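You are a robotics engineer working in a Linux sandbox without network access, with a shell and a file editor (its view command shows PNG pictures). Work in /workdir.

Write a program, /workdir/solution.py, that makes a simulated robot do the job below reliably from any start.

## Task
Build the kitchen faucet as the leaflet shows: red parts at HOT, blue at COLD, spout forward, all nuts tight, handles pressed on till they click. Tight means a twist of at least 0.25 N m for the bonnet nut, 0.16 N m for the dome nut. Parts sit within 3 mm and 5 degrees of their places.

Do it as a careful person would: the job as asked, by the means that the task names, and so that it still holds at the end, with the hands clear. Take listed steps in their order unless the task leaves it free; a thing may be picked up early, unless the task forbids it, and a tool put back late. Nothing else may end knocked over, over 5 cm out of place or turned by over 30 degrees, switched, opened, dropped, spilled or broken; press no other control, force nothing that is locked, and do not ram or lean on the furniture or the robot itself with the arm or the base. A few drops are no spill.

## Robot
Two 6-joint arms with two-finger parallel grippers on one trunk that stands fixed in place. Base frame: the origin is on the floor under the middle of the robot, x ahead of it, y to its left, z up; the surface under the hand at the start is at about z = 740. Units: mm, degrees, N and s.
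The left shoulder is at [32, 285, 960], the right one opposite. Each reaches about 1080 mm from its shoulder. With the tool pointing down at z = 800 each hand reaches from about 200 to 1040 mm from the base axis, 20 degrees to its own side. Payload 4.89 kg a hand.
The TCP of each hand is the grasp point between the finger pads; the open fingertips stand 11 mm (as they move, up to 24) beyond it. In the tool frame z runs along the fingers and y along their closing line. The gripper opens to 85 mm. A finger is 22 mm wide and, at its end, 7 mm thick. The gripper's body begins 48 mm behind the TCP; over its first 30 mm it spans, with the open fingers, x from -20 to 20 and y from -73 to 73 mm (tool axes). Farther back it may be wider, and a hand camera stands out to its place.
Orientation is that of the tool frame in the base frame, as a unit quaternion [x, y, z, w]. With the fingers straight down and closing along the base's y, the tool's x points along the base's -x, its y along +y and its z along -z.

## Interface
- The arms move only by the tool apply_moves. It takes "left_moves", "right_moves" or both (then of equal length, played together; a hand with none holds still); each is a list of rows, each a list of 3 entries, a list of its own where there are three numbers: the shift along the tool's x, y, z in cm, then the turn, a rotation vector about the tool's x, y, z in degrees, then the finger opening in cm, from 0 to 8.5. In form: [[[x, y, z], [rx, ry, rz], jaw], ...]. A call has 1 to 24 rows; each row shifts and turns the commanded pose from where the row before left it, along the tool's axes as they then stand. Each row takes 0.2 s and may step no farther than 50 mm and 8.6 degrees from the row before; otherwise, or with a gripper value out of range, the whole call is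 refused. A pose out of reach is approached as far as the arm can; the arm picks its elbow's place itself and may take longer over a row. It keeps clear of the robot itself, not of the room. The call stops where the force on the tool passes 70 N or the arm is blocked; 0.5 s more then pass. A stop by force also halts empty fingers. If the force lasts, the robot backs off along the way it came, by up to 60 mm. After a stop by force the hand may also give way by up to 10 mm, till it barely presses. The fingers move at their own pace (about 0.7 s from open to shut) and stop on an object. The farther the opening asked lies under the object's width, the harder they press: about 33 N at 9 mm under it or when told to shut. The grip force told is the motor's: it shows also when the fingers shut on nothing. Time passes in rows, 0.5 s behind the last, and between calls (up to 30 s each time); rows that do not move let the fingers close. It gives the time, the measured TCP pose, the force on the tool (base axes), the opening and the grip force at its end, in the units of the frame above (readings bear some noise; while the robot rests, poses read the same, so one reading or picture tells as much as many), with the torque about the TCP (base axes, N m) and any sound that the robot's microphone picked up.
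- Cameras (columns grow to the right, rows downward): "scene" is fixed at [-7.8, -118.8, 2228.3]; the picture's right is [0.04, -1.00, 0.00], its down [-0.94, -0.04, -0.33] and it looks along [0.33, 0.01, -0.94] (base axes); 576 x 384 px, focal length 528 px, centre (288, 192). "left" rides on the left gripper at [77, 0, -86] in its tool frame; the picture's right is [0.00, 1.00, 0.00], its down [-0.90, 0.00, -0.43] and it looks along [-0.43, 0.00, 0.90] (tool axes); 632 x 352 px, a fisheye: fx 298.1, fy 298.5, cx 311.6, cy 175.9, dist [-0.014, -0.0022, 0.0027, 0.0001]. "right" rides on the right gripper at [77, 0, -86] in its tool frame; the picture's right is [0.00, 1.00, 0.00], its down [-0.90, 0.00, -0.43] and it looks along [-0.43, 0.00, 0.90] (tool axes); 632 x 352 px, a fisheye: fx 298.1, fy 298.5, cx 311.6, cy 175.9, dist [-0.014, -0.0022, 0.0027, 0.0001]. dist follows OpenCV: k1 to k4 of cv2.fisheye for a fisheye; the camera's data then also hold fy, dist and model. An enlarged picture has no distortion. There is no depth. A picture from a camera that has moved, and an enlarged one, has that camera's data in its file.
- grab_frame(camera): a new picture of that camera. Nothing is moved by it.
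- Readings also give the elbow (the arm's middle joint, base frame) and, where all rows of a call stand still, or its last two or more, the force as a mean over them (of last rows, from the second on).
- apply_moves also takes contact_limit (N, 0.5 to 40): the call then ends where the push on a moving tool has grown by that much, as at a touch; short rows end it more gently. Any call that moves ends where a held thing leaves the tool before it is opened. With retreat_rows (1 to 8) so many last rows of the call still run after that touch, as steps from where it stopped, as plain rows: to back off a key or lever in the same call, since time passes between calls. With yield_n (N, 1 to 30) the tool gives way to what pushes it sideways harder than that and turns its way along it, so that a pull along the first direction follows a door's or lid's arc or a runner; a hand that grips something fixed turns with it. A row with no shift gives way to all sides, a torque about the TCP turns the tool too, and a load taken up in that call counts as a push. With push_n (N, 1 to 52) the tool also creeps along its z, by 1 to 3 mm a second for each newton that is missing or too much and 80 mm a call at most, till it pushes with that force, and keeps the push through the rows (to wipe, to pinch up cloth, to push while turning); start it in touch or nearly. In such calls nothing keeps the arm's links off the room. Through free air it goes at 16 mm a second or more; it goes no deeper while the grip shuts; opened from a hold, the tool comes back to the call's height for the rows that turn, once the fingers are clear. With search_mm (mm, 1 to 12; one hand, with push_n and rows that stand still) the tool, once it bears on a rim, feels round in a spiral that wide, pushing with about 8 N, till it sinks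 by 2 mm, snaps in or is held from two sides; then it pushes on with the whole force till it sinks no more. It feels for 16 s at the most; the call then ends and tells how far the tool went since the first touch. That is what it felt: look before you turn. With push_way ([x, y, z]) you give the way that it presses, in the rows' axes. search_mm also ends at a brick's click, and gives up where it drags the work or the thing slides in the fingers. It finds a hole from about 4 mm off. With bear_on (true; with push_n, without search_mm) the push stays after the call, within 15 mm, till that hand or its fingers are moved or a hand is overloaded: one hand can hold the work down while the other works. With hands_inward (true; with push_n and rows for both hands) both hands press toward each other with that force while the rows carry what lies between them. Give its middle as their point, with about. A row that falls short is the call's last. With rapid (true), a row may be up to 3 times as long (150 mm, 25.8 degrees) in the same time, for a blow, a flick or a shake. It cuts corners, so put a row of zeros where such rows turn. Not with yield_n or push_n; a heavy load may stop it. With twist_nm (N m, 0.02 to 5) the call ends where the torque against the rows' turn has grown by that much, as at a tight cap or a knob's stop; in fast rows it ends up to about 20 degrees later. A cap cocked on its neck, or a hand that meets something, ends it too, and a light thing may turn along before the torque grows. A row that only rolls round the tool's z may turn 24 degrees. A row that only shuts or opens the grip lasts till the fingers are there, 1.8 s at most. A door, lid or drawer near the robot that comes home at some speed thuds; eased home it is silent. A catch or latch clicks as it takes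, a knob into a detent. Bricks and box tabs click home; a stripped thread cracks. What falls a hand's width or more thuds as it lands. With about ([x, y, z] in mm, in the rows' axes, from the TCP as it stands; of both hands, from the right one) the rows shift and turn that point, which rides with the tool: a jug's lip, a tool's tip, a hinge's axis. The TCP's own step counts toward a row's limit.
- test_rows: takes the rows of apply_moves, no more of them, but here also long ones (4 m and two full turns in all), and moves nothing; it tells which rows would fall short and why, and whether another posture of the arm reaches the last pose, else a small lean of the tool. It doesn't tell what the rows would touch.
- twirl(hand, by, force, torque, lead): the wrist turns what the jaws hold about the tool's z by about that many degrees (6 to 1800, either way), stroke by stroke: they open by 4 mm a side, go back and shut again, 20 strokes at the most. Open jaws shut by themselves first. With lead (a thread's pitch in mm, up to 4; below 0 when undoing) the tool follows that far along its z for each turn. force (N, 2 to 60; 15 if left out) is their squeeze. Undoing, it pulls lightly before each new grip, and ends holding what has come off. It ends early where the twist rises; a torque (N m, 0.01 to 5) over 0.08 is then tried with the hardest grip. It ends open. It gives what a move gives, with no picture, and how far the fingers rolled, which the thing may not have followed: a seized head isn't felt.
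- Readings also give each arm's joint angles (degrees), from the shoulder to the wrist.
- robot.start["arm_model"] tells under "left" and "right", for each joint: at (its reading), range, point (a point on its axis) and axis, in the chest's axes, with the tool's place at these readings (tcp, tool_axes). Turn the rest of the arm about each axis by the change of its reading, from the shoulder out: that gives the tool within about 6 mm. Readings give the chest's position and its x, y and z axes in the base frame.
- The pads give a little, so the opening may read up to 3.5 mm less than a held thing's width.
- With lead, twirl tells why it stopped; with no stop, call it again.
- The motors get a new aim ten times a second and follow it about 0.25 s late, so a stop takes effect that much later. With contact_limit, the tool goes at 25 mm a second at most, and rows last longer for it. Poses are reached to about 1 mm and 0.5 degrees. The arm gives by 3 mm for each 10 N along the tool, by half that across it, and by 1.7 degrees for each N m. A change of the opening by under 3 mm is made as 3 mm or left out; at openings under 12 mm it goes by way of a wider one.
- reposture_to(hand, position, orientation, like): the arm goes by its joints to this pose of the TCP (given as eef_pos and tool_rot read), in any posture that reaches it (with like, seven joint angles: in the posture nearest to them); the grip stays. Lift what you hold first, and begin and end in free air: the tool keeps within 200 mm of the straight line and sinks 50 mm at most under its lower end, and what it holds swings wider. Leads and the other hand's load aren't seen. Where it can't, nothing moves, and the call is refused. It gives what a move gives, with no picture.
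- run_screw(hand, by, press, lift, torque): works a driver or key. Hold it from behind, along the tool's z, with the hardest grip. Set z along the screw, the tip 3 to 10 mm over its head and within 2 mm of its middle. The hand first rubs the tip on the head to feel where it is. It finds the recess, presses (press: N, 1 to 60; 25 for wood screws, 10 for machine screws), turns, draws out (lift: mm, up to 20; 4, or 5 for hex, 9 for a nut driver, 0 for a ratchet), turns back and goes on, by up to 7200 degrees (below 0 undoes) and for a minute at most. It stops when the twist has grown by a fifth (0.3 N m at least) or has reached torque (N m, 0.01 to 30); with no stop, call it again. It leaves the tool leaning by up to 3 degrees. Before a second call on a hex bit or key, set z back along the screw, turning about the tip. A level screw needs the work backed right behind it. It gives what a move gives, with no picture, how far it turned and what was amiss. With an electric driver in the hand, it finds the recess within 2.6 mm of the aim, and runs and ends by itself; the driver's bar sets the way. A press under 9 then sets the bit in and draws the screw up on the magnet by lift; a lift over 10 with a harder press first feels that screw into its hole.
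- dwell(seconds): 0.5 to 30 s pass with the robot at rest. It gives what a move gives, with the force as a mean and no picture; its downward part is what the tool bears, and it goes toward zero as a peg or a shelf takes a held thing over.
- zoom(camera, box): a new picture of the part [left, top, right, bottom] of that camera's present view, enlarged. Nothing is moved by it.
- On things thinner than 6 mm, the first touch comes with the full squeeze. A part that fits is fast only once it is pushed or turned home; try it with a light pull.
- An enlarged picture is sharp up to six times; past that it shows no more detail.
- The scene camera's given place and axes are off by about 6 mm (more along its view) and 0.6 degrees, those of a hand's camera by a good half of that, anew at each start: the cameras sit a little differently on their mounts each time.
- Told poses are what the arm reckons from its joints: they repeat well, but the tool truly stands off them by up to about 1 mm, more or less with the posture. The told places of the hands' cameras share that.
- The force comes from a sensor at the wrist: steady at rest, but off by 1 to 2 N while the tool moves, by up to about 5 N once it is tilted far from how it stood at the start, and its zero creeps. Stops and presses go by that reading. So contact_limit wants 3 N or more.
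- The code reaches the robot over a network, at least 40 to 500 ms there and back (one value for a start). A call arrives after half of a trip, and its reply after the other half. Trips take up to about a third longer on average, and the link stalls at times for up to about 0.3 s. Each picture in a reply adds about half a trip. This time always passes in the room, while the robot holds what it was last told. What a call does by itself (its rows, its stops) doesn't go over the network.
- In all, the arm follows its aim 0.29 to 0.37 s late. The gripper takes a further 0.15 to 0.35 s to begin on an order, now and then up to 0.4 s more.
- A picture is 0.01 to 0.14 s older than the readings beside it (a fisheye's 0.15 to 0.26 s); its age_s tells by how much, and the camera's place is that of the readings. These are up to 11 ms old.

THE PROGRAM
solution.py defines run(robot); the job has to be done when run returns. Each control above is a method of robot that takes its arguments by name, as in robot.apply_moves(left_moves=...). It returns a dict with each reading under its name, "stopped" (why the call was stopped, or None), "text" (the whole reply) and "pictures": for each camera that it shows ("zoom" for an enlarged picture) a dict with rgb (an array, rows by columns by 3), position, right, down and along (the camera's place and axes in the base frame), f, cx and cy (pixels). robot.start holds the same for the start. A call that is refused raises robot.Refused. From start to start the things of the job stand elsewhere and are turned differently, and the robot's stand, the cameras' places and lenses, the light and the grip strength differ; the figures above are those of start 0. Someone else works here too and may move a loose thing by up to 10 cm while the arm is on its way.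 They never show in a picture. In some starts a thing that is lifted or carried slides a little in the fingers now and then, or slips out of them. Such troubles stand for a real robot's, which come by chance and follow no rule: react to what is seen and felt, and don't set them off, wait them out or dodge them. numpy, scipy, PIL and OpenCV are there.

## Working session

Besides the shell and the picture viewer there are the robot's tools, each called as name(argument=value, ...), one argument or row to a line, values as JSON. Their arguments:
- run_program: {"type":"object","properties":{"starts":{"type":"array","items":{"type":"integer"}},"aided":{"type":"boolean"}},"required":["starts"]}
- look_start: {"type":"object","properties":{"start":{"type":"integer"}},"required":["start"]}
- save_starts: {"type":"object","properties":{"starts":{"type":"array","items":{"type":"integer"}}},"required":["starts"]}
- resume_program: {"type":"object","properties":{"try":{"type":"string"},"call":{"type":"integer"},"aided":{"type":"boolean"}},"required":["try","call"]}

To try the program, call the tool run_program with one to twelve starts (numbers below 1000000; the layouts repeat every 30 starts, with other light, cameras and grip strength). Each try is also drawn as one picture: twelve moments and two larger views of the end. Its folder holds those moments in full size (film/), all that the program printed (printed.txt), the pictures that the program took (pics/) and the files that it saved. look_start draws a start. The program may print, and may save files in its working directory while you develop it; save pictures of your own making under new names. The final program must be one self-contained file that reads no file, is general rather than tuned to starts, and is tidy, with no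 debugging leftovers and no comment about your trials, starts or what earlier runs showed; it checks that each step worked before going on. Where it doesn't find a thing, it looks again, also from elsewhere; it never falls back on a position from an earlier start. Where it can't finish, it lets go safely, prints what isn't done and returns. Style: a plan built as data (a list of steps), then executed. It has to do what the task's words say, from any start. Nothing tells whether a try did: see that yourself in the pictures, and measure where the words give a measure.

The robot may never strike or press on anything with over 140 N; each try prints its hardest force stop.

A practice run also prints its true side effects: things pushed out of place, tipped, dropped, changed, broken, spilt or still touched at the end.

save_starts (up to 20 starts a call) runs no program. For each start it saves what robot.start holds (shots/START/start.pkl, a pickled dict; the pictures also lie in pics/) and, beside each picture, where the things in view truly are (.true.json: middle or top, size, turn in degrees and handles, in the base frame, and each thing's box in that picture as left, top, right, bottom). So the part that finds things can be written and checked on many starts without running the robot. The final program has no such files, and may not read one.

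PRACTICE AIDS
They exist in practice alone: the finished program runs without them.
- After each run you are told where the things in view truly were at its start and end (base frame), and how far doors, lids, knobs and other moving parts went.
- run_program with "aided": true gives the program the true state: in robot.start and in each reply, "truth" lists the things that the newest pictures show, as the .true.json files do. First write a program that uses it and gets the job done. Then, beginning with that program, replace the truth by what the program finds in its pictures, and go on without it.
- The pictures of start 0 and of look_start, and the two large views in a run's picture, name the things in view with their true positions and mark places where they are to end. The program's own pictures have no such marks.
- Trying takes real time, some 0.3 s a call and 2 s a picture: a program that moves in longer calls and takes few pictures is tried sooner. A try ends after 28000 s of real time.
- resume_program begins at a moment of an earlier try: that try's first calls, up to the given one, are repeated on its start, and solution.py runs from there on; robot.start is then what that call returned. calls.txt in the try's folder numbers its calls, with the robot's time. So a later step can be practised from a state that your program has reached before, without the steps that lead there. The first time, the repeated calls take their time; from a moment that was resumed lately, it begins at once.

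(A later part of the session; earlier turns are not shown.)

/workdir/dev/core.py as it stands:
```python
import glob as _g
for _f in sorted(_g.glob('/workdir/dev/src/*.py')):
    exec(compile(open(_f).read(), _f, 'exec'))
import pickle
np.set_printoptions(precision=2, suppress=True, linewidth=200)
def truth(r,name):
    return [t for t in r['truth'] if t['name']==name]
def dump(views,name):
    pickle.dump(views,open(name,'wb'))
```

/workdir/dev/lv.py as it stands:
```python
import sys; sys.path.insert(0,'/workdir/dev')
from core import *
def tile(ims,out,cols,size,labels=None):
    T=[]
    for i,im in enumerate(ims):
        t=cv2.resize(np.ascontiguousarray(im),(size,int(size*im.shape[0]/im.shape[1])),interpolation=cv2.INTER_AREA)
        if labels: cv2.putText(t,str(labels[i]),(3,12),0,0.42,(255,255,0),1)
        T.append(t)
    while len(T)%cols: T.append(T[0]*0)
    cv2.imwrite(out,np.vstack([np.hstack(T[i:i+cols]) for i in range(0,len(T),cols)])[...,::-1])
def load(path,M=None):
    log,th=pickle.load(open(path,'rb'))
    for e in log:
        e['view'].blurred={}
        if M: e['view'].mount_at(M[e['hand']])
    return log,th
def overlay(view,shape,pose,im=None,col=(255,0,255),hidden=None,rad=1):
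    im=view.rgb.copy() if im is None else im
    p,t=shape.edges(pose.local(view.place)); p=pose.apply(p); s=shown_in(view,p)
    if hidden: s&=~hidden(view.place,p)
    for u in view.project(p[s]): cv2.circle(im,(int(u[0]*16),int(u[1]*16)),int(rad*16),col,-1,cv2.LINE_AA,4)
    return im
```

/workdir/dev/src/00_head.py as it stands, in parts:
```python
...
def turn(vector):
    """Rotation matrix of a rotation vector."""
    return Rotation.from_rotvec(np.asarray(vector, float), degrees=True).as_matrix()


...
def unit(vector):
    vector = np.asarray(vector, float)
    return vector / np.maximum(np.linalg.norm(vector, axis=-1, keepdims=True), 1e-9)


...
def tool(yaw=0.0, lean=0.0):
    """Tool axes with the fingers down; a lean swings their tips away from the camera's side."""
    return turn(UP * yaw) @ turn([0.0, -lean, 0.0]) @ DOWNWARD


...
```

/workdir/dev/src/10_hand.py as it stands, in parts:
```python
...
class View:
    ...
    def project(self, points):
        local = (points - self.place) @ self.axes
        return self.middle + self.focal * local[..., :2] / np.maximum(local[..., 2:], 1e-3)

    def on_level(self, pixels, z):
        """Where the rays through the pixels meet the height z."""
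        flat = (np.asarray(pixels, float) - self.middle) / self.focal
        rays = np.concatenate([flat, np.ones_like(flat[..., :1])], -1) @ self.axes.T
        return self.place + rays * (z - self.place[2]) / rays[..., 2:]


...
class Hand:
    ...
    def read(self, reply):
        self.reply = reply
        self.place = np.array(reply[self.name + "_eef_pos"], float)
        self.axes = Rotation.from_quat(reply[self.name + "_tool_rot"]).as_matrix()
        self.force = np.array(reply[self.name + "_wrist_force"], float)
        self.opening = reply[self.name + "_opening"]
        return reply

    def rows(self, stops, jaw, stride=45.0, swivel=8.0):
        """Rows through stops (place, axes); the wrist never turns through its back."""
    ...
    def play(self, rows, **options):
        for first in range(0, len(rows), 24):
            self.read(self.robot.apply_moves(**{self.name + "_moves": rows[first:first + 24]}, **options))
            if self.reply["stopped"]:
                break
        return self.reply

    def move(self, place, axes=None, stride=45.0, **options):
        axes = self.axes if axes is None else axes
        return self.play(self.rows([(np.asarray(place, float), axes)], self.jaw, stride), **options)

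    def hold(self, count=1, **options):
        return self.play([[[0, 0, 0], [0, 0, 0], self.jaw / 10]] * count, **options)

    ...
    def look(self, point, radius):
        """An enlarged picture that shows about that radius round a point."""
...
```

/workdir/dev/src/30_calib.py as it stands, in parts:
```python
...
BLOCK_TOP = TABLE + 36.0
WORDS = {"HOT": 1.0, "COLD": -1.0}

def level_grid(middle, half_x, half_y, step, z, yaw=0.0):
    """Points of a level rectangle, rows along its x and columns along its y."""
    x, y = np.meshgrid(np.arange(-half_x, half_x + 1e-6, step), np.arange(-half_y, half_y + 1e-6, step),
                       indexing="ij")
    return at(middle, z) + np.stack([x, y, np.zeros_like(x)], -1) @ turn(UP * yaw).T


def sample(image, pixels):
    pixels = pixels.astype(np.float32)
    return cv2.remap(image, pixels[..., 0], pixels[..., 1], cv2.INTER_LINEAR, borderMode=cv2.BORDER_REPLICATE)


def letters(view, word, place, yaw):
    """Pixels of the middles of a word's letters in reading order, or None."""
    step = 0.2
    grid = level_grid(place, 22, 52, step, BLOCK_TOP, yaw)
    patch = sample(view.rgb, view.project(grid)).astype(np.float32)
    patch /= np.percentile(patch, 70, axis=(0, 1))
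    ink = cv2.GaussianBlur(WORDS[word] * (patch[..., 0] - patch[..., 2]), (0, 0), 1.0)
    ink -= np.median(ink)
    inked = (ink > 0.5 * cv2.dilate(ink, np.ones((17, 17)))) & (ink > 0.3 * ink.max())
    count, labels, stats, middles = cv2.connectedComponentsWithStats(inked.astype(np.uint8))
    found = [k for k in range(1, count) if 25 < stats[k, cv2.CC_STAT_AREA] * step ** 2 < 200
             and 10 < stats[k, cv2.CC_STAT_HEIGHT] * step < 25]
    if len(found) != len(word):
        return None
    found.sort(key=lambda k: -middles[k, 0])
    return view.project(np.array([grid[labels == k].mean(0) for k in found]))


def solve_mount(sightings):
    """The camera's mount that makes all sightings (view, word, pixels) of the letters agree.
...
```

View /workdir/pics/a.png

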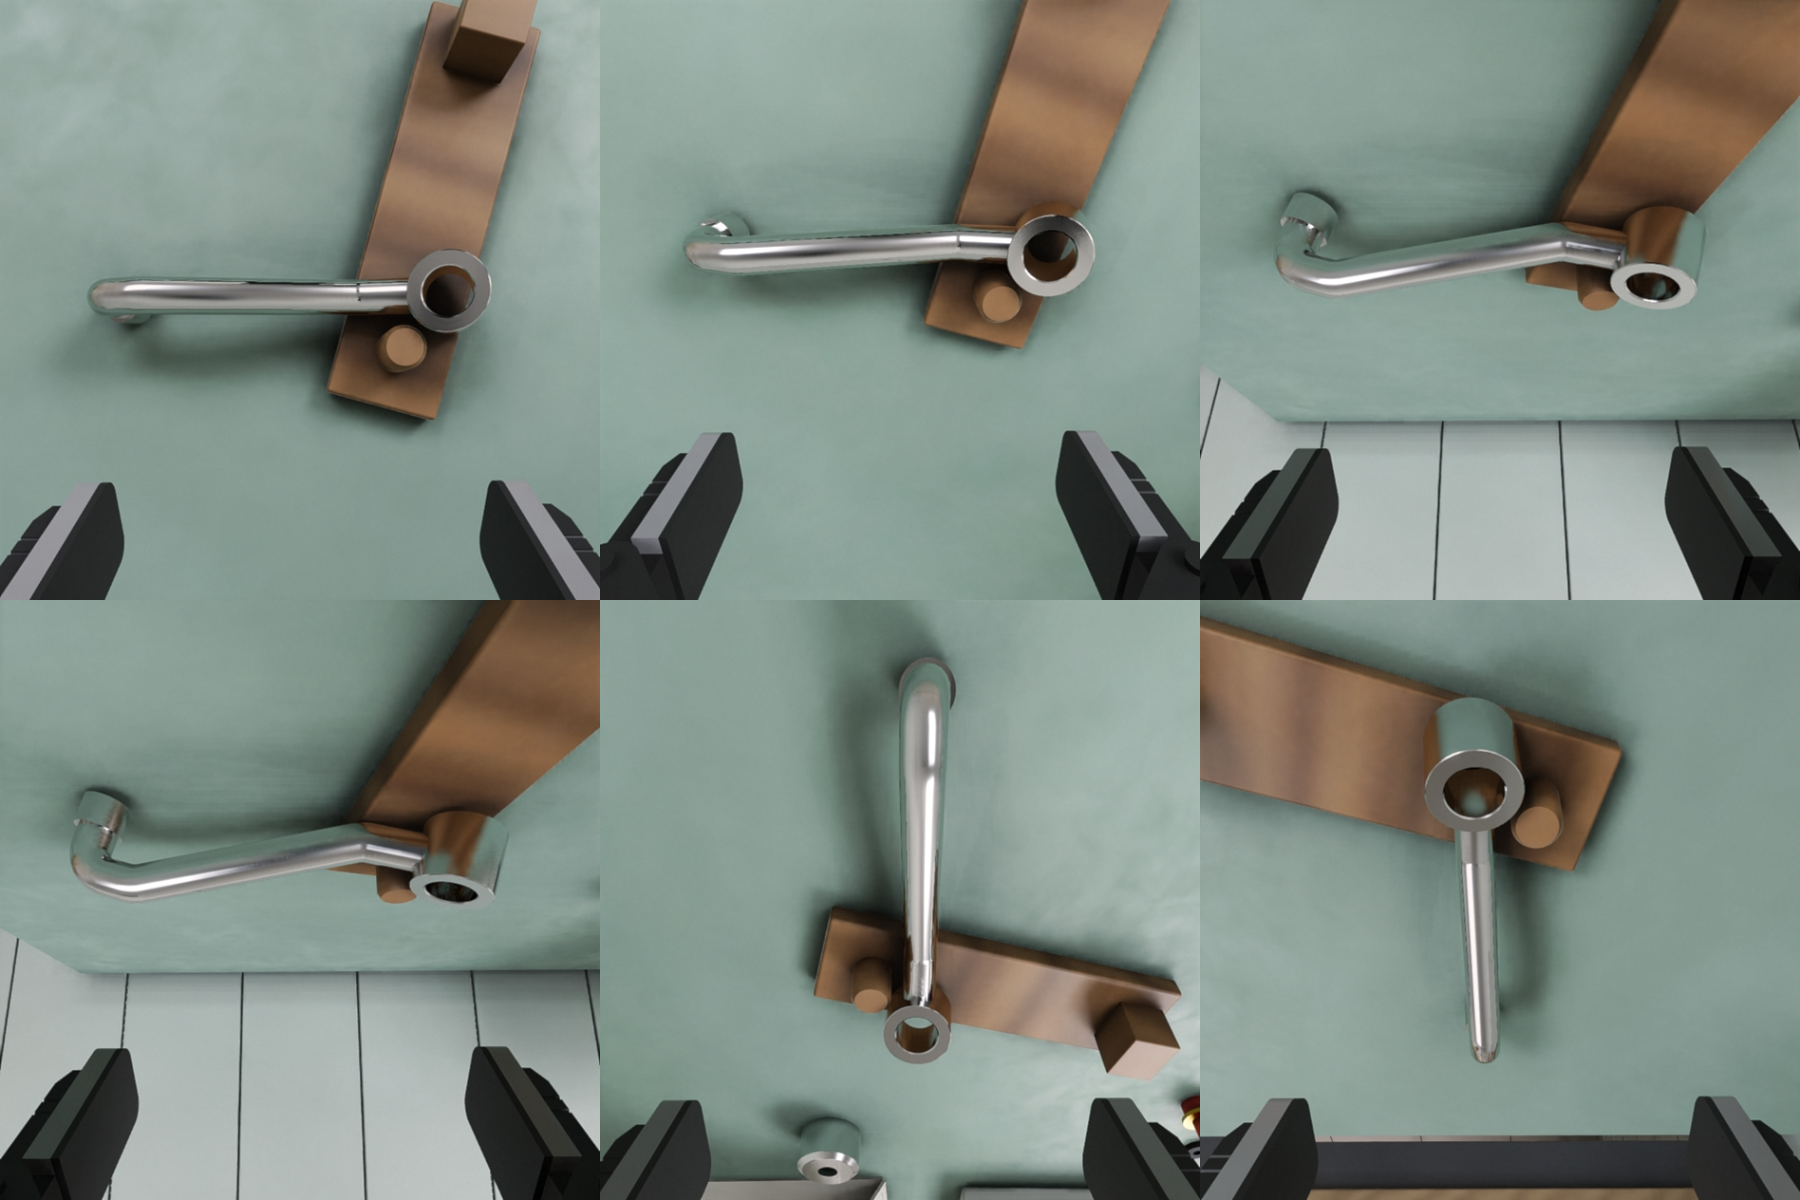

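```bash
cd /workdir; df -h . | tail -1; python3 - <<'EOF'
p='/workdir/dev/src/10_hand.py'; s=open(p).read()
s=s.replace('''        return self.play(self.rows([(np.asarray(place, float), axes)], self.jaw, stride), **options)
''','''        rows = self.rows([(np.asarray(place, float), axes)], self.jaw, stride)
        return self.play(rows if options else rows + self.still(2), **options)

    def still(self, count):
        return [[[0, 0, 0], [0, 0, 0], self.jaw / 10]] * count
''').replace("return self.play([[[0, 0, 0], [0, 0, 0], self.jaw / 10]] * count, **options)","return self.play(self.still(count), **options)")
open(p,'w').write(s)
EOF
cat >> dev/core.py <<'EOF'
class Rec:
    """robot wrapper that remembers the truth it is told"""
    def __init__(s,robot):
        s.r=robot; s.start=robot.start; s.Refused=robot.Refused; s.things={}; s.note(robot.start)
    def note(s,r):
        for t in r.get('truth') or []: s.things[(t['name'],tuple(t['centre']))]=t
        s.last=r
        return r
    def __getattr__(s,k):
        f=getattr(s.r,k)
        return lambda **kw: s.note(f(**kw))
def pack(log):
    for e in log:
        v=e['view']
        if isinstance(v.rgb,np.ndarray) and v.rgb.ndim==3: v.rgb=cv2.imencode('.png',v.rgb)[1].ravel()
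        v.blurred={}
    return log
EOF
python3 - <<'EOF'
p='/workdir/dev/lv.py'; s=open(p).read()
s=s.replace("        e['view'].blurred={}\n","        e['view'].blurred={}\n        if e['view'].rgb.ndim==1: e['view'].rgb=cv2.imdecode(e['view'].rgb,1)\n")
open(p,'w').write(s)
EOF
cat > solution.py <<'EOF'
import sys, os, re, time
sys.path.insert(0,'/workdir/dev')
from core import *
def run(robot):
    t0=time.time()
    robot=Rec(robot)
    L,R=Hand(robot,'left'),Hand(robot,'right')
    log=[]
    def keep(tag,H,v,**kw): log.append(dict(tag=tag,hand=H.name,view=v,**kw)); return v
    for H in (L,R): H.move([430,H.side*430,1080],tool())
    for H in (L,R):
        for x,y in ((400,430),(660,420),(540,140),(380,140)):
            H.move([x,H.side*y,1080],tool())
            keep('survey',H,H.look(np.array([x-20.,H.side*y,TABLE]),330))
        H.move([430,H.side*430,1080],tool())
    b=truth(robot.start,'faucet body')[0]; c=np.array(b['centre']); by=b['yaw']+90; Rb=turn(UP*by)
    W={'HOT':c+Rb@[-51,99,-13],'COLD':c+Rb@[-51,-99,-13]}
    P=[c+Rb@[0,100,25],c+Rb@[0,0,49],c+Rb@[0,-100,25]]
    M={}
    things=list(robot.things.values())
    for H in (L,R):
        s=H.side; near,far=('HOT','COLD') if s>0 else ('COLD','HOT')
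        mid=(W['HOT']+W['COLD'])/2; S=[]
        for (p,yaw,ws) in ((at(mid,1000),-90*s,W),(at(mid,1000),90*s,W),(at(W[far],870),90*s,(far,)),(at(W[far],845),0,(far,)),(at(W[near],880),-90*s,(near,)),(at(W[near],845),0,(near,)),(at(W[near],880),90*s,(near,))):
            H.move(p,tool(yaw))
            for w in ws:
                v=keep('cal',H,H.look(W[w],48),word=w,X=W[w]); px=letters(v,w,W[w],by)
                if px is not None: S.append((v,w,px))
        H.mount,pl,r=solve_mount(S); M[H.name]=H.mount; print(H.name,len(S),H.mount,round(r,3),pl['HOT'].mean(0),pl['COLD'].mean(0))
        H.move(at(H.place,880),tool())
        for i in ((0,1,2) if s>0 else (2,1,0)):
            for dx,dz,lean in ((0,55,0),(70,70,0)) if i!=1 else ((0,45,0),):
                H.move(P[i]+[dx,0,dz],tool(0,lean)); keep('post',H,H.look(P[i]-[0,0,5],25),i=i,X=P[i])
        H.move(at(H.place,900))
        for t in sorted(things,key=lambda t:s*t['centre'][1]):
            X=np.array(t['centre'])
            if (X[1]>0)!=(s>0) or t['name'] in('faucet body','leaflet','spout rest','washer board'): continue
            if t['name']=='swing spout':
                for d,yaw,lean in (([70,0,220],0,0),([0,60,170],-90,0),([0,-60,170],90,0)):
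                    p=X+d; out=p[:2]-H.base[:2]; p[:2]=H.base[:2]+unit(out)*max(290,np.linalg.norm(out))
                    H.move(p,tool(yaw,lean)); keep('spout',H,H.look(X,125),thing=t)
                continue
            if t['name'] in('bonnet nut','hot handle','slip ring','cold cartridge') and s>0 and len(log)%2: continue
            p=at(X,t['foot_top_z'][1]+70); out=p[:2]-H.base[:2]; n=np.linalg.norm(out)
            if n<285: p[:2]=H.base[:2]+out/n*285
            H.move(at(p,900),tool()); H.move(p); keep('part',H,H.look(X,38),thing=t)
            if t['name']=='seat washer' and t['centre'][2]>744:
                H.move(p+[0,0,10],tool(80*s)); keep('part',H,H.look(X,38),thing=t)
            H.move(at(p,900),tool())
        H.move(at(H.place,1000),tool())
        H.move([430,H.side*430,1080],tool())
    dump((pack(log),(things,M)),'log.pkl'); print('real',time.time()-t0)
EOF
```

```text
/dev/vda        252G  1.8G   80G   3% /
```

run_program(
  starts=[9,3,5,6,7,11],
  aided=true,
)

```text
start 9: the program ran to its end; ended at 203 s after 133 calls; force stops 0; side effects: none; picture: runs/009_start9/film.png
truly, at the start (base frame, mm): faucet body middle [474.0, 16.0, 789.0], turned -92.0 degrees; seat washer middle [490.0, 333.0, 743.0], turned -170.0 degrees; hot cartridge middle [345.0, -60.0, 763.0], turned -168.0 degrees; valve cover middle [535.0, 243.0, 758.0], turned -124.0 degrees; seat washer middle [481.0, -187.0, 743.0], turned 8.0 degrees; cold cartridge middle [299.0, 374.0, 763.0], turned -105.0 degrees; valve cover middle [545.0, -279.0, 758.0], turned 65.0 degrees; slip ring middle [270.0, 142.0, 757.0], turned -90.0 degrees; swing spout middle [406.0, -369.0, 755.0], turned 137.0 degrees; slip ring middle [269.0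, 72.0, 757.0], turned -90.0 degrees; bonnet nut middle [407.0, 289.0, 747.0], turned -112.0 degrees; hot handle middle [289.0, -245.0, 753.0], turned -83.0 degrees; bonnet nut middle [394.0, -217.0, 747.0], turned 150.0 degrees; cold handle middle [251.0, 309.0, 753.0], turned -119.0 degrees; dome nut middle [342.0, 454.0, 751.0], turned 163.0 degrees; spout rest middle [475.0, -410.0, 763.0], turned -80.0 degrees
truly, at the end (base frame, mm): faucet body middle [474.0, 16.0, 789.0], turned -92.0 degrees; seat washer middle [490.0, 333.0, 743.0], turned -170.0 degrees; hot cartridge middle [345.0, -60.0, 763.0], turned -168.0 degrees; valve cover middle [535.0, 243.0, 758.0], turned -124.0 degrees; seat washer middle [481.0, -187.0, 743.0], turned 8.0 degrees; cold cartridge middle [299.0, 374.0, 763.0], turned -105.0 degrees; valve cover middle [545.0, -279.0, 758.0], turned 65.0 degrees; slip ring middle [270.0, 142.0, 757.0], turned -90.0 degrees; swing spout middle [406.0, -369.0, 755.0], turned 137.0 degrees; slip ring middle [269.0, 72.0, 757.0], turned -90.0 degrees; bonnet nut middle [407.0, 289.0, 747.0], turned -112.0 degrees; hot handle middle [289.0, -245.0, 753.0], turned -83.0 degrees; bonnet nut middle [394.0, -217.0, 747.0], turned 150.0 degrees; cold handle middle [251.0, 309.0, 753.0], turned -119.0 degrees; dome nut middle [342.0, 454.0, 751.0], turned 163.0 degrees; spout rest middle [475.0, -410.0, 763.0], turned -80.0 degrees
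left 7 [ 0.49  3.37  3.49 -0.09 -0.27  0.05] 0.089 [426.58 117.74 776.  ] [417.32 -80.83 776.  ]
right 9 [ 0.51  3.17  3.66 -0.47  0.18  0.08] 1.032 [426.79 117.47 776.  ] [417.61 -81.44 776.  ]
real 159.76206350326538

start 3: the program ran to its end; ended at 214 s after 145 calls; force stops 0; side effects: none; picture: runs/009_start3/film.png
truly, at the start (base frame, mm): faucet body middle [515.0, -50.0, 789.0], turned -90.0 degrees; seat washer middle [388.0, 10.0, 749.0], turned -7.0 degrees; hot cartridge middle [341.0, -334.0, 763.0], turned 176.0 degrees; valve cover middle [680.0, 234.0, 758.0], turned 40.0 degrees; seat washer middle [385.0, 154.0, 747.0], turned 53.0 degrees; cold cartridge middle [463.0, 147.0, 763.0], turned -68.0 degrees; valve cover middle [411.0, -269.0, 758.0], turned 81.0 degrees; slip ring middle [354.0, 59.0, 757.0], turned -86.0 degrees; swing spout middle [521.0, -477.0, 775.0], turned -20.0 degrees; slip ring middle [359.0, -11.0, 757.0], turned -86.0 degrees; bonnet nut middle [485.0, 247.0, 747.0], turned -42.0 degrees; hot handle middle [355.0, -444.0, 753.0], turned 122.0 degrees; bonnet nut middle [348.0, -186.0, 747.0], turned -16.0 degrees; cold handle middle [356.0, 314.0, 753.0], turned -9.0 degrees; dome nut middle [437.0, 359.0, 751.0], turned -92.0 degrees; washer board middle [356.0, 24.0, 747.0], turned -86.0 degrees
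truly, at the end (base frame, mm): faucet body middle [515.0, -50.0, 789.0], turned -90.0 degrees; seat washer middle [388.0, 10.0, 749.0], turned -7.0 degrees; hot cartridge middle [341.0, -334.0, 763.0], turned 176.0 degrees; valve cover middle [680.0, 234.0, 758.0], turned 40.0 degrees; seat washer middle [385.0, 154.0, 747.0], turned 53.0 degrees; cold cartridge middle [463.0, 147.0, 763.0], turned -68.0 degrees; valve cover middle [411.0, -269.0, 758.0], turned 81.0 degrees; slip ring middle [354.0, 59.0, 757.0], turned -86.0 degrees; swing spout middle [521.0, -477.0, 775.0], turned -20.0 degrees; slip ring middle [359.0, -11.0, 757.0], turned -86.0 degrees; bonnet nut middle [485.0, 247.0, 747.0], turned -42.0 degrees; hot handle middle [355.0, -444.0, 753.0], turned 122.0 degrees; bonnet nut middle [348.0, -186.0, 747.0], turned -16.0 degrees; cold handle middle [356.0, 314.0, 753.0], turned -9.0 degrees; dome nut middle [437.0, 359.0, 751.0], turned -92.0 degrees; spout rest middle [595.0, -429.0, 763.0], turned -106.0 degrees
left 9 [ 1.21 -2.68  2.24  0.01  0.44 -0.  ] 0.093 [464.33  48.48 776.  ] [ 462.89 -150.41  776.  ]
right 9 [ 2.45  0.48 -2.8   0.05  0.45 -0.24] 0.122 [464.37  49.24 776.  ] [ 463.06 -149.45  776.  ]
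real 169.05466842651367

start 5: the program ran to its end; ended at 230 s after 139 calls; force stops 0; side effects: none; picture: runs/009_start5/film.png
truly, at the start (base frame, mm): faucet body middle [460.0, -13.0, 789.0], turned -88.0 degrees; seat washer middle [258.0, -52.0, 754.0], turned -7.0 degrees; hot cartridge middle [516.0, -212.0, 763.0], turned 180.0 degrees; valve cover middle [543.0, 302.0, 758.0], turned -104.0 degrees; seat washer middle [292.0, -395.0, 743.0], turned 177.0 degrees; cold cartridge middle [332.0, 83.0, 763.0], turned 0.0 degrees; valve cover middle [505.0, -289.0, 758.0], turned 88.0 degrees; slip ring middle [239.0, -22.0, 757.0], turned -85.0 degrees; swing spout middle [513.0, -515.0, 774.0], turned -22.0 degrees; slip ring middle [244.0, -92.0, 757.0], turned -85.0 degrees; bonnet nut middle [440.0, 231.0, 747.0], turned 29.0 degrees; hot handle middle [285.0, -318.0, 753.0], turned 98.0 degrees; bonnet nut middle [391.0, -278.0, 747.0], turned -140.0 degrees; cold handle middle [323.0, 347.0, 753.0], turned -147.0 degrees; dome nut middle [390.0, 348.0, 751.0], turned -99.0 degrees; spout rest middle [552.0, -422.0, 763.0], turned -98.0 degrees
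truly, at the end (base frame, mm): faucet body middle [460.0, -13.0, 789.0], turned -88.0 degrees; seat washer middle [258.0, -52.0, 754.0], turned -7.0 degrees; hot cartridge middle [516.0, -212.0, 763.0], turned 180.0 degrees; valve cover middle [543.0, 302.0, 758.0], turned -104.0 degrees; seat washer middle [292.0, -395.0, 743.0], turned 177.0 degrees; cold cartridge middle [332.0, 83.0, 763.0], turned 0.0 degrees; valve cover middle [505.0, -289.0, 758.0], turned 88.0 degrees; slip ring middle [239.0, -22.0, 757.0], turned -85.0 degrees; swing spout middle [513.0, -515.0, 774.0], turned -22.0 degrees; slip ring middle [244.0, -92.0, 757.0], turned -85.0 degrees; bonnet nut middle [440.0, 231.0, 747.0], turned 29.0 degrees; hot handle middle [285.0, -318.0, 753.0], turned 98.0 degrees; bonnet nut middle [391.0, -278.0, 747.0], turned -140.0 degrees; cold handle middle [323.0, 347.0, 753.0], turned -147.0 degrees; dome nut middle [390.0, 348.0, 751.0], turned -99.0 degrees; spout rest middle [552.0, -422.0, 763.0], turned -98.0 degrees
left 7 [-1.63 -1.79  4.14 -0.02 -0.03 -0.08] 0.16 [405.62  85.02 776.  ] [ 411.22 -113.79  776.  ]
right 9 [ 2.35  3.   -1.95 -0.02 -0.39  0.02] 0.088 [405.61  85.05 776.  ] [ 411.56 -113.8   776.  ]
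real 175.573007106781

start 6: the program ran to its end; ended at 185 s after 133 calls; force stops 0; side effects: none; picture: runs/009_start6/film.png
truly, at the start (base frame, mm): faucet body middle [735.0, 8.0, 789.0], turned -103.0 degrees; seat washer middle [529.0, -228.0, 743.0], turned -119.0 degrees; hot cartridge middle [842.0, -244.0, 763.0], turned -159.0 degrees; valve cover middle [710.0, 394.0, 758.0], turned 119.0 degrees; seat washer middle [752.0, -247.0, 743.0], turned -22.0 degrees; cold cartridge middle [544.0, 192.0, 763.0], turned -95.0 degrees; valve cover middle [766.0, -488.0, 758.0], turned 77.0 degrees; slip ring middle [555.0, 3.0, 757.0], turned -87.0 degrees; swing spout middle [859.0, -312.0, 755.0], turned 168.0 degrees; slip ring middle [559.0, -67.0, 757.0], turned -87.0 degrees; bonnet nut middle [701.0, 225.0, 747.0], turned -77.0 degrees; hot handle middle [606.0, -382.0, 753.0], turned -112.0 degrees; bonnet nut middle [603.0, -285.0, 747.0], turned -125.0 degrees; cold handle middle [602.0, 320.0, 753.0], turned -86.0 degrees; dome nut middle [777.0, 321.0, 751.0], turned -24.0 degrees; washer board middle [557.0, -32.0, 747.0], turned -87.0 degrees
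truly, at the end (base frame, mm): faucet body middle [735.0, 8.0, 789.0], turned -103.0 degrees; seat washer middle [529.0, -228.0, 743.0], turned -119.0 degrees; hot cartridge middle [842.0, -244.0, 763.0], turned -159.0 degrees; valve cover middle [710.0, 394.0, 758.0], turned 119.0 degrees; seat washer middle [752.0, -247.0, 743.0], turned -22.0 degrees; cold cartridge middle [544.0, 192.0, 763.0], turned -95.0 degrees; valve cover middle [766.0, -488.0, 758.0], turned 77.0 degrees; slip ring middle [555.0, 3.0, 757.0], turned -87.0 degrees; swing spout middle [859.0, -312.0, 755.0], turned 168.0 degrees; slip ring middle [559.0, -67.0, 757.0], turned -87.0 degrees; bonnet nut middle [701.0, 225.0, 747.0], turned -77.0 degrees; hot handle middle [606.0, -382.0, 753.0], turned -112.0 degrees; bonnet nut middle [603.0, -285.0, 747.0], turned -125.0 degrees; cold handle middle [602.0, 320.0, 753.0], turned -86.0 degrees; dome nut middle [777.0, 321.0, 751.0], turned -24.0 degrees
left 8 [-2.8   5.91  6.28  0.07 -0.34 -0.08] 1.076 [708.42 117.29 776.  ] [661.91 -76.59 776.  ]
right 8 [-0.98 -2.45  3.28 -0.05 -0.4   0.38] 0.147 [707.9  117.32 776.  ] [661.37 -75.89 776.  ]
real 148.23664617538452

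start 7: the program ran to its end; ended at 193 s after 137 calls; force stops 0; side effects: none; picture: runs/009_start7/film.png
truly, at the start (base frame, mm): faucet body middle [499.0, 101.0, 789.0], turned -87.0 degrees; seat washer middle [299.0, 221.0, 748.0], turned -11.0 degrees; hot cartridge middle [226.0, -80.0, 763.0], turned -169.0 degrees; valve cover middle [639.0, 313.0, 758.0], turned -176.0 degrees; seat washer middle [366.0, 125.0, 747.0], turned 65.0 degrees; cold cartridge middle [314.0, 318.0, 763.0], turned 169.0 degrees; valve cover middle [537.0, -129.0, 758.0], turned 92.0 degrees; slip ring middle [326.0, 123.0, 757.0], turned -89.0 degrees; swing spout middle [527.0, -282.0, 783.0], turned 143.0 degrees; slip ring middle [328.0, 53.0, 757.0], turned -89.0 degrees; bonnet nut middle [401.0, 330.0, 747.0], turned 52.0 degrees; hot handle middle [327.0, -95.0, 753.0], turned -173.0 degrees; bonnet nut middle [400.0, -109.0, 747.0], turned 49.0 degrees; cold handle middle [319.0, 414.0, 753.0], turned 6.0 degrees; dome nut middle [387.0, 526.0, 751.0], turned -58.0 degrees; spout rest middle [503.0, -218.0, 763.0], turned -80.0 degrees
truly, at the end (base frame, mm): faucet body middle [499.0, 101.0, 789.0], turned -87.0 degrees; seat washer middle [299.0, 221.0, 748.0], turned -11.0 degrees; hot cartridge middle [226.0, -80.0, 763.0], turned -169.0 degrees; valve cover middle [639.0, 313.0, 758.0], turned -176.0 degrees; seat washer middle [366.0, 125.0, 747.0], turned 65.0 degrees; cold cartridge middle [314.0, 318.0, 763.0], turned 169.0 degrees; valve cover middle [537.0, -129.0, 758.0], turned 92.0 degrees; slip ring middle [326.0, 123.0, 757.0], turned -89.0 degrees; swing spout middle [527.0, -282.0, 783.0], turned 143.0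 degrees; slip ring middle [328.0, 53.0, 757.0], turned -89.0 degrees; bonnet nut middle [401.0, 330.0, 747.0], turned 52.0 degrees; hot handle middle [327.0, -95.0, 753.0], turned -173.0 degrees; bonnet nut middle [400.0, -109.0, 747.0], turned 49.0 degrees; cold handle middle [319.0, 414.0, 753.0], turned 6.0 degrees; dome nut middle [387.0, 526.0, 751.0], turned -58.0 degrees; spout rest middle [503.0, -218.0, 763.0], turned -80.0 degrees
left 7 [-1.6  -0.97 -3.27 -0.14 -0.01  0.28] 0.065 [442.83 197.67 776.  ] [450.17  -0.94 776.  ]
right 9 [ 1.8  -1.08  2.56  0.04  0.06  0.  ] 0.087 [443.94 197.26 776.  ] [451.33  -1.3  776.  ]
real 155.42134594917297

start 11: the program ran to its end; ended at 231 s after 143 calls; force stops 0; side effects: none; picture: runs/009_start11/film.png
truly, at the start (base frame, mm): faucet body middle [527.0, -46.0, 789.0], turned -91.0 degrees; seat washer middle [311.0, -129.0, 758.0], turned 36.0 degrees; hot cartridge middle [375.0, -252.0, 763.0], turned -68.0 degrees; valve cover middle [581.0, 185.0, 758.0], turned -169.0 degrees; seat washer middle [403.0, -353.0, 743.0], turned -140.0 degrees; cold cartridge middle [339.0, 224.0, 763.0], turned -64.0 degrees; valve cover middle [492.0, -267.0, 758.0], turned 90.0 degrees; slip ring middle [299.0, -32.0, 757.0], turned -84.0 degrees; swing spout middle [456.0, -535.0, 768.0], turned -85.0 degrees; slip ring middle [307.0, -101.0, 757.0], turned -83.0 degrees; bonnet nut middle [401.0, 147.0, 747.0], turned 98.0 degrees; hot handle middle [293.0, -398.0, 753.0], turned 172.0 degrees; bonnet nut middle [424.0, -320.0, 747.0], turned -117.0 degrees; cold handle middle [421.0, 225.0, 753.0], turned 16.0 degrees; dome nut middle [456.0, 317.0, 751.0], turned -118.0 degrees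; spout rest middle [529.0, -471.0, 763.0], turned -99.0 degrees
truly, at the end (base frame, mm): faucet body middle [527.0, -46.0, 789.0], turned -91.0 degrees; seat washer middle [311.0, -129.0, 758.0], turned 36.0 degrees; hot cartridge middle [375.0, -252.0, 763.0], turned -68.0 degrees; valve cover middle [581.0, 185.0, 758.0], turned -169.0 degrees; seat washer middle [403.0, -353.0, 743.0], turned -140.0 degrees; cold cartridge middle [339.0, 224.0, 763.0], turned -64.0 degrees; valve cover middle [492.0, -267.0, 758.0], turned 90.0 degrees; slip ring middle [299.0, -32.0, 757.0], turned -84.0 degrees; swing spout middle [456.0, -535.0, 768.0], turned -85.0 degrees; slip ring middle [307.0, -101.0, 757.0], turned -83.0 degrees; bonnet nut middle [401.0, 147.0, 747.0], turned 98.0 degrees; hot handle middle [293.0, -398.0, 753.0], turned 172.0 degrees; bonnet nut middle [424.0, -320.0, 747.0], turned -117.0 degrees; cold handle middle [421.0, 225.0, 753.0], turned 16.0 degrees; dome nut middle [456.0, 317.0, 751.0], turned -118.0 degrees; spout rest middle [529.0, -471.0, 763.0], turned -99.0 degrees
left 7 [ 0.5  -0.93  2.55  0.09  0.03 -0.71] 0.118 [479.12  55.75 776.  ] [ 474.67 -142.96  776.  ]
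right 9 [ 3.65  2.21 -7.46  0.34  0.28 -0.15] 0.126 [478.22  55.58 776.  ] [ 473.52 -143.22  776.  ]
real 178.12487268447876
```

```bash
cd /workdir; du -sh runs/* | tail -3
```

```text
55M	runs/009_start6
57M	runs/009_start7
53M	runs/009_start9
```

```bash
cd /workdir; python3 - <<'EOF'
p='/workdir/dev/src/30_calib.py'; s=open(p).read()
s=s.replace('''WORDS = {"HOT": 1.0, "COLD": -1.0}''','''WORDS = {"HOT": np.float32([1.0, -1.3, 0.3]), "COLD": np.float32([-1.0, 0.0, 1.0])}''')
s=s.replace('''    ink = cv2.GaussianBlur(WORDS[word] * (patch[..., 0] - patch[..., 2]), (0, 0), 1.0)
''','''    ink = cv2.GaussianBlur(patch @ WORDS[word], (0, 0), 1.0)
''').replace("(ink > 0.3 * ink.max())","(ink > 0.35 * np.percentile(ink, 97.5))")
open(p,'w').write(s)
EOF
cat > t4.py <<'EOF'
import sys, glob; sys.path.insert(0,'dev')
from lv import *
bad=[]
for d in sorted(glob.glob('runs/009_*')):
    log,(things,M)=load(d+'/log.pkl'); by=[t for t in things if t['name']=='faucet body'][0]['yaw']+90
    for h in ('left','right'):
        S=[]
        for e in log:
            if e['tag']=='cal' and e['hand']==h:
                px=letters(e['view'],e['word'],e['X'],by)
                if px is None: bad.append(e['view'].rgb); continue
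                S.append((e['view'],e['word'],px))
        m,pl,r=solve_mount(S); M[h]=m
        errs=[np.abs(v.on_level(p,BLOCK_TOP)-pl[w]).max() for v,w,p in S]
        print(d,h,len(S),m,round(r,3),np.array(errs))
        if r>0.3: bad.append(S[int(np.argmax(errs))][0].rgb)
    pickle.dump(M,open(d+'/M.pkl','wb'))
if bad: tile(bad,'pics/a.png',4,300)
print(len(bad))
EOF
python3 t4.py
```

```text
runs/009_start11 left 7 [ 0.44 -0.9   2.79  0.09  0.01 -0.71] 0.112 [0.23 0.27 0.23 0.07 0.2  0.15 0.05]
runs/009_start11 right 9 [ 3.66  2.2  -7.43  0.33  0.28 -0.14] 0.135 [0.24 0.08 0.14 0.14 0.17 0.44 0.19 0.25 0.19]
runs/009_start3 left 9 [ 1.15 -2.63  2.32  0.02  0.44  0.01] 0.095 [0.09 0.16 0.22 0.05 0.22 0.13 0.07 0.19 0.13]
runs/009_start3 right 9 [ 2.47  0.46 -2.82  0.05  0.45 -0.23] 0.121 [0.2  0.1  0.14 0.15 0.23 0.24 0.12 0.16 0.29]
runs/009_start5 left 7 [-1.59 -1.99  4.24 -0.13 -0.05  0.04] 0.154 [0.18 0.4  0.16 0.07 0.47 0.1  0.13]
runs/009_start5 right 9 [ 2.4   2.97 -1.97 -0.02 -0.4   0.01] 0.09 [0.17 0.05 0.11 0.19 0.19 0.18 0.12 0.17 0.17]
runs/009_start6 left 8 [-2.82  5.92  6.27  0.06 -0.34 -0.07] 1.344 [3.23 0.21 9.13 2.91 2.99 0.17 0.2  0.19]
runs/009_start6 right 8 [-0.98 -2.46  3.23 -0.04 -0.4   0.36] 0.135 [0.28 0.07 0.18 0.3  0.26 0.2  0.08 0.11]
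runs/009_start7 left 7 [-1.49 -1.   -3.62 -0.13  0.    0.26] 0.061 [0.05 0.05 0.14 0.11 0.06 0.16 0.14]
runs/009_start7 right 9 [ 1.81 -1.09  2.51  0.04  0.06  0.  ] 0.098 [0.11 0.14 0.24 0.13 0.21 0.13 0.09 0.14 0.18]
runs/009_start9 left 7 [ 0.52  3.38  3.49 -0.09 -0.28  0.06] 0.085 [0.14 0.16 0.1  0.09 0.15 0.14 0.13]
runs/009_start9 right 9 [ 0.53  3.21  3.63 -0.46  0.18  0.06] 1.0 [0.12 7.46 0.14 1.9  0.2  0.18 1.87 1.83 1.85]
12
```

View /workdir/pics/a.png

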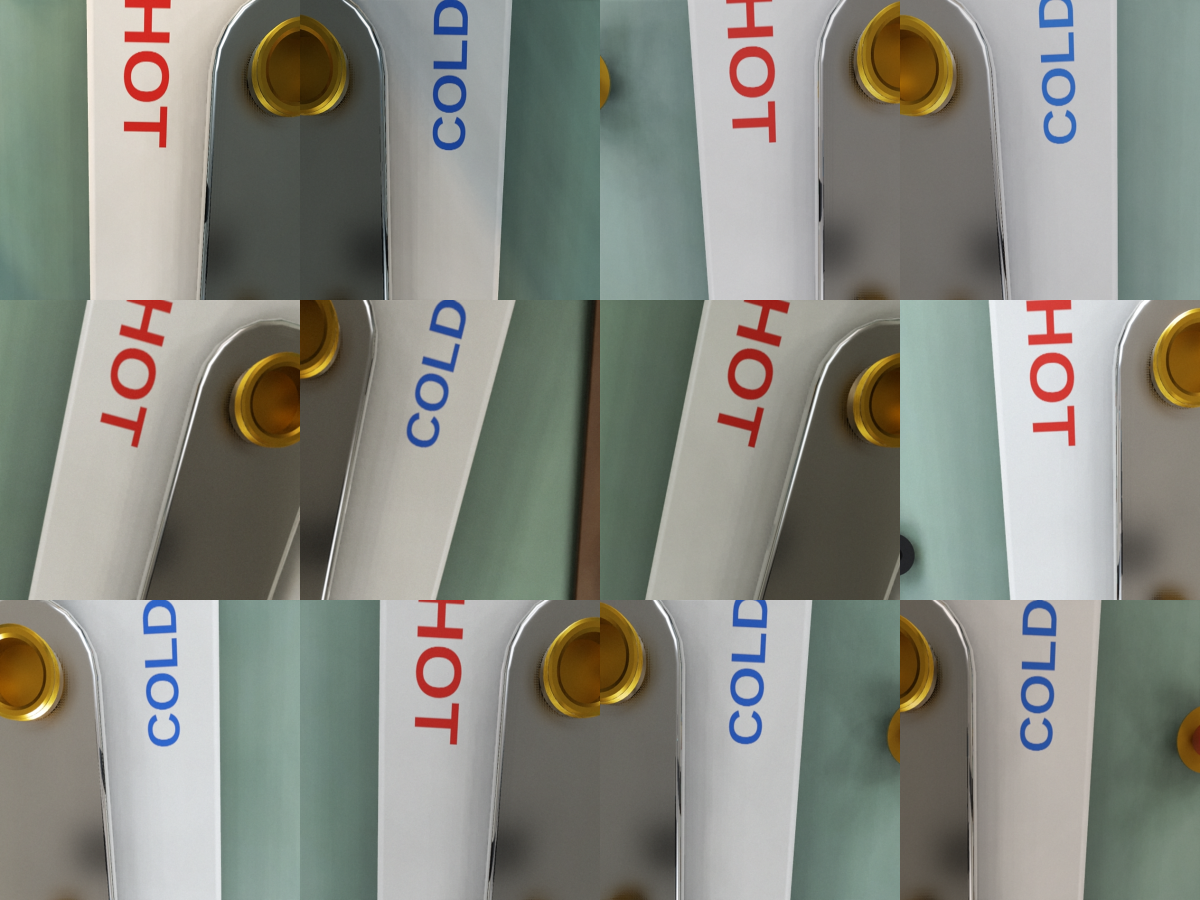

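```bash
cd /workdir; cat > t4.py <<'EOF'
import sys, glob; sys.path.insert(0,'dev')
from lv import *
d='runs/009_start9'; M=pickle.load(open(d+'/M.pkl','rb')); log,(things,_)=load(d+'/log.pkl',M)
def rect(v,X,z,half,step,grid):
    G=level_grid(X,half,half,step,z); im=sample(v.rgb,v.project(G)).copy()
    n=int(round(grid/step))
    for k in range(0,im.shape[0],n): im[k,::4]=(255,0,255); im[::4,k]=(255,0,255)
    return im
E=[e for e in log if e['tag']=='post' and e['hand']=='left']
ims=[rect(E[0]['view'],E[0]['X'],816,20,0.07,5),rect(E[1]['view'],E[1]['X'],816,20,0.07,5),rect(E[2]['view'],E[2]['X'],838,20,0.07,5)]
e=[e for e in log if e['tag']=='part' and e['thing']['name']=='valve cover'][0]
ims.append(rect(e['view'],e['thing']['centre'],775.5,30,0.1,5))
tile(ims,'pics/a.png',4,475)
tile([e['view'].rgb for e in log if e['tag']=='spout'],'pics/b.png',3,500)
EOF
python3 t4.py
```

```text
(no output)
```

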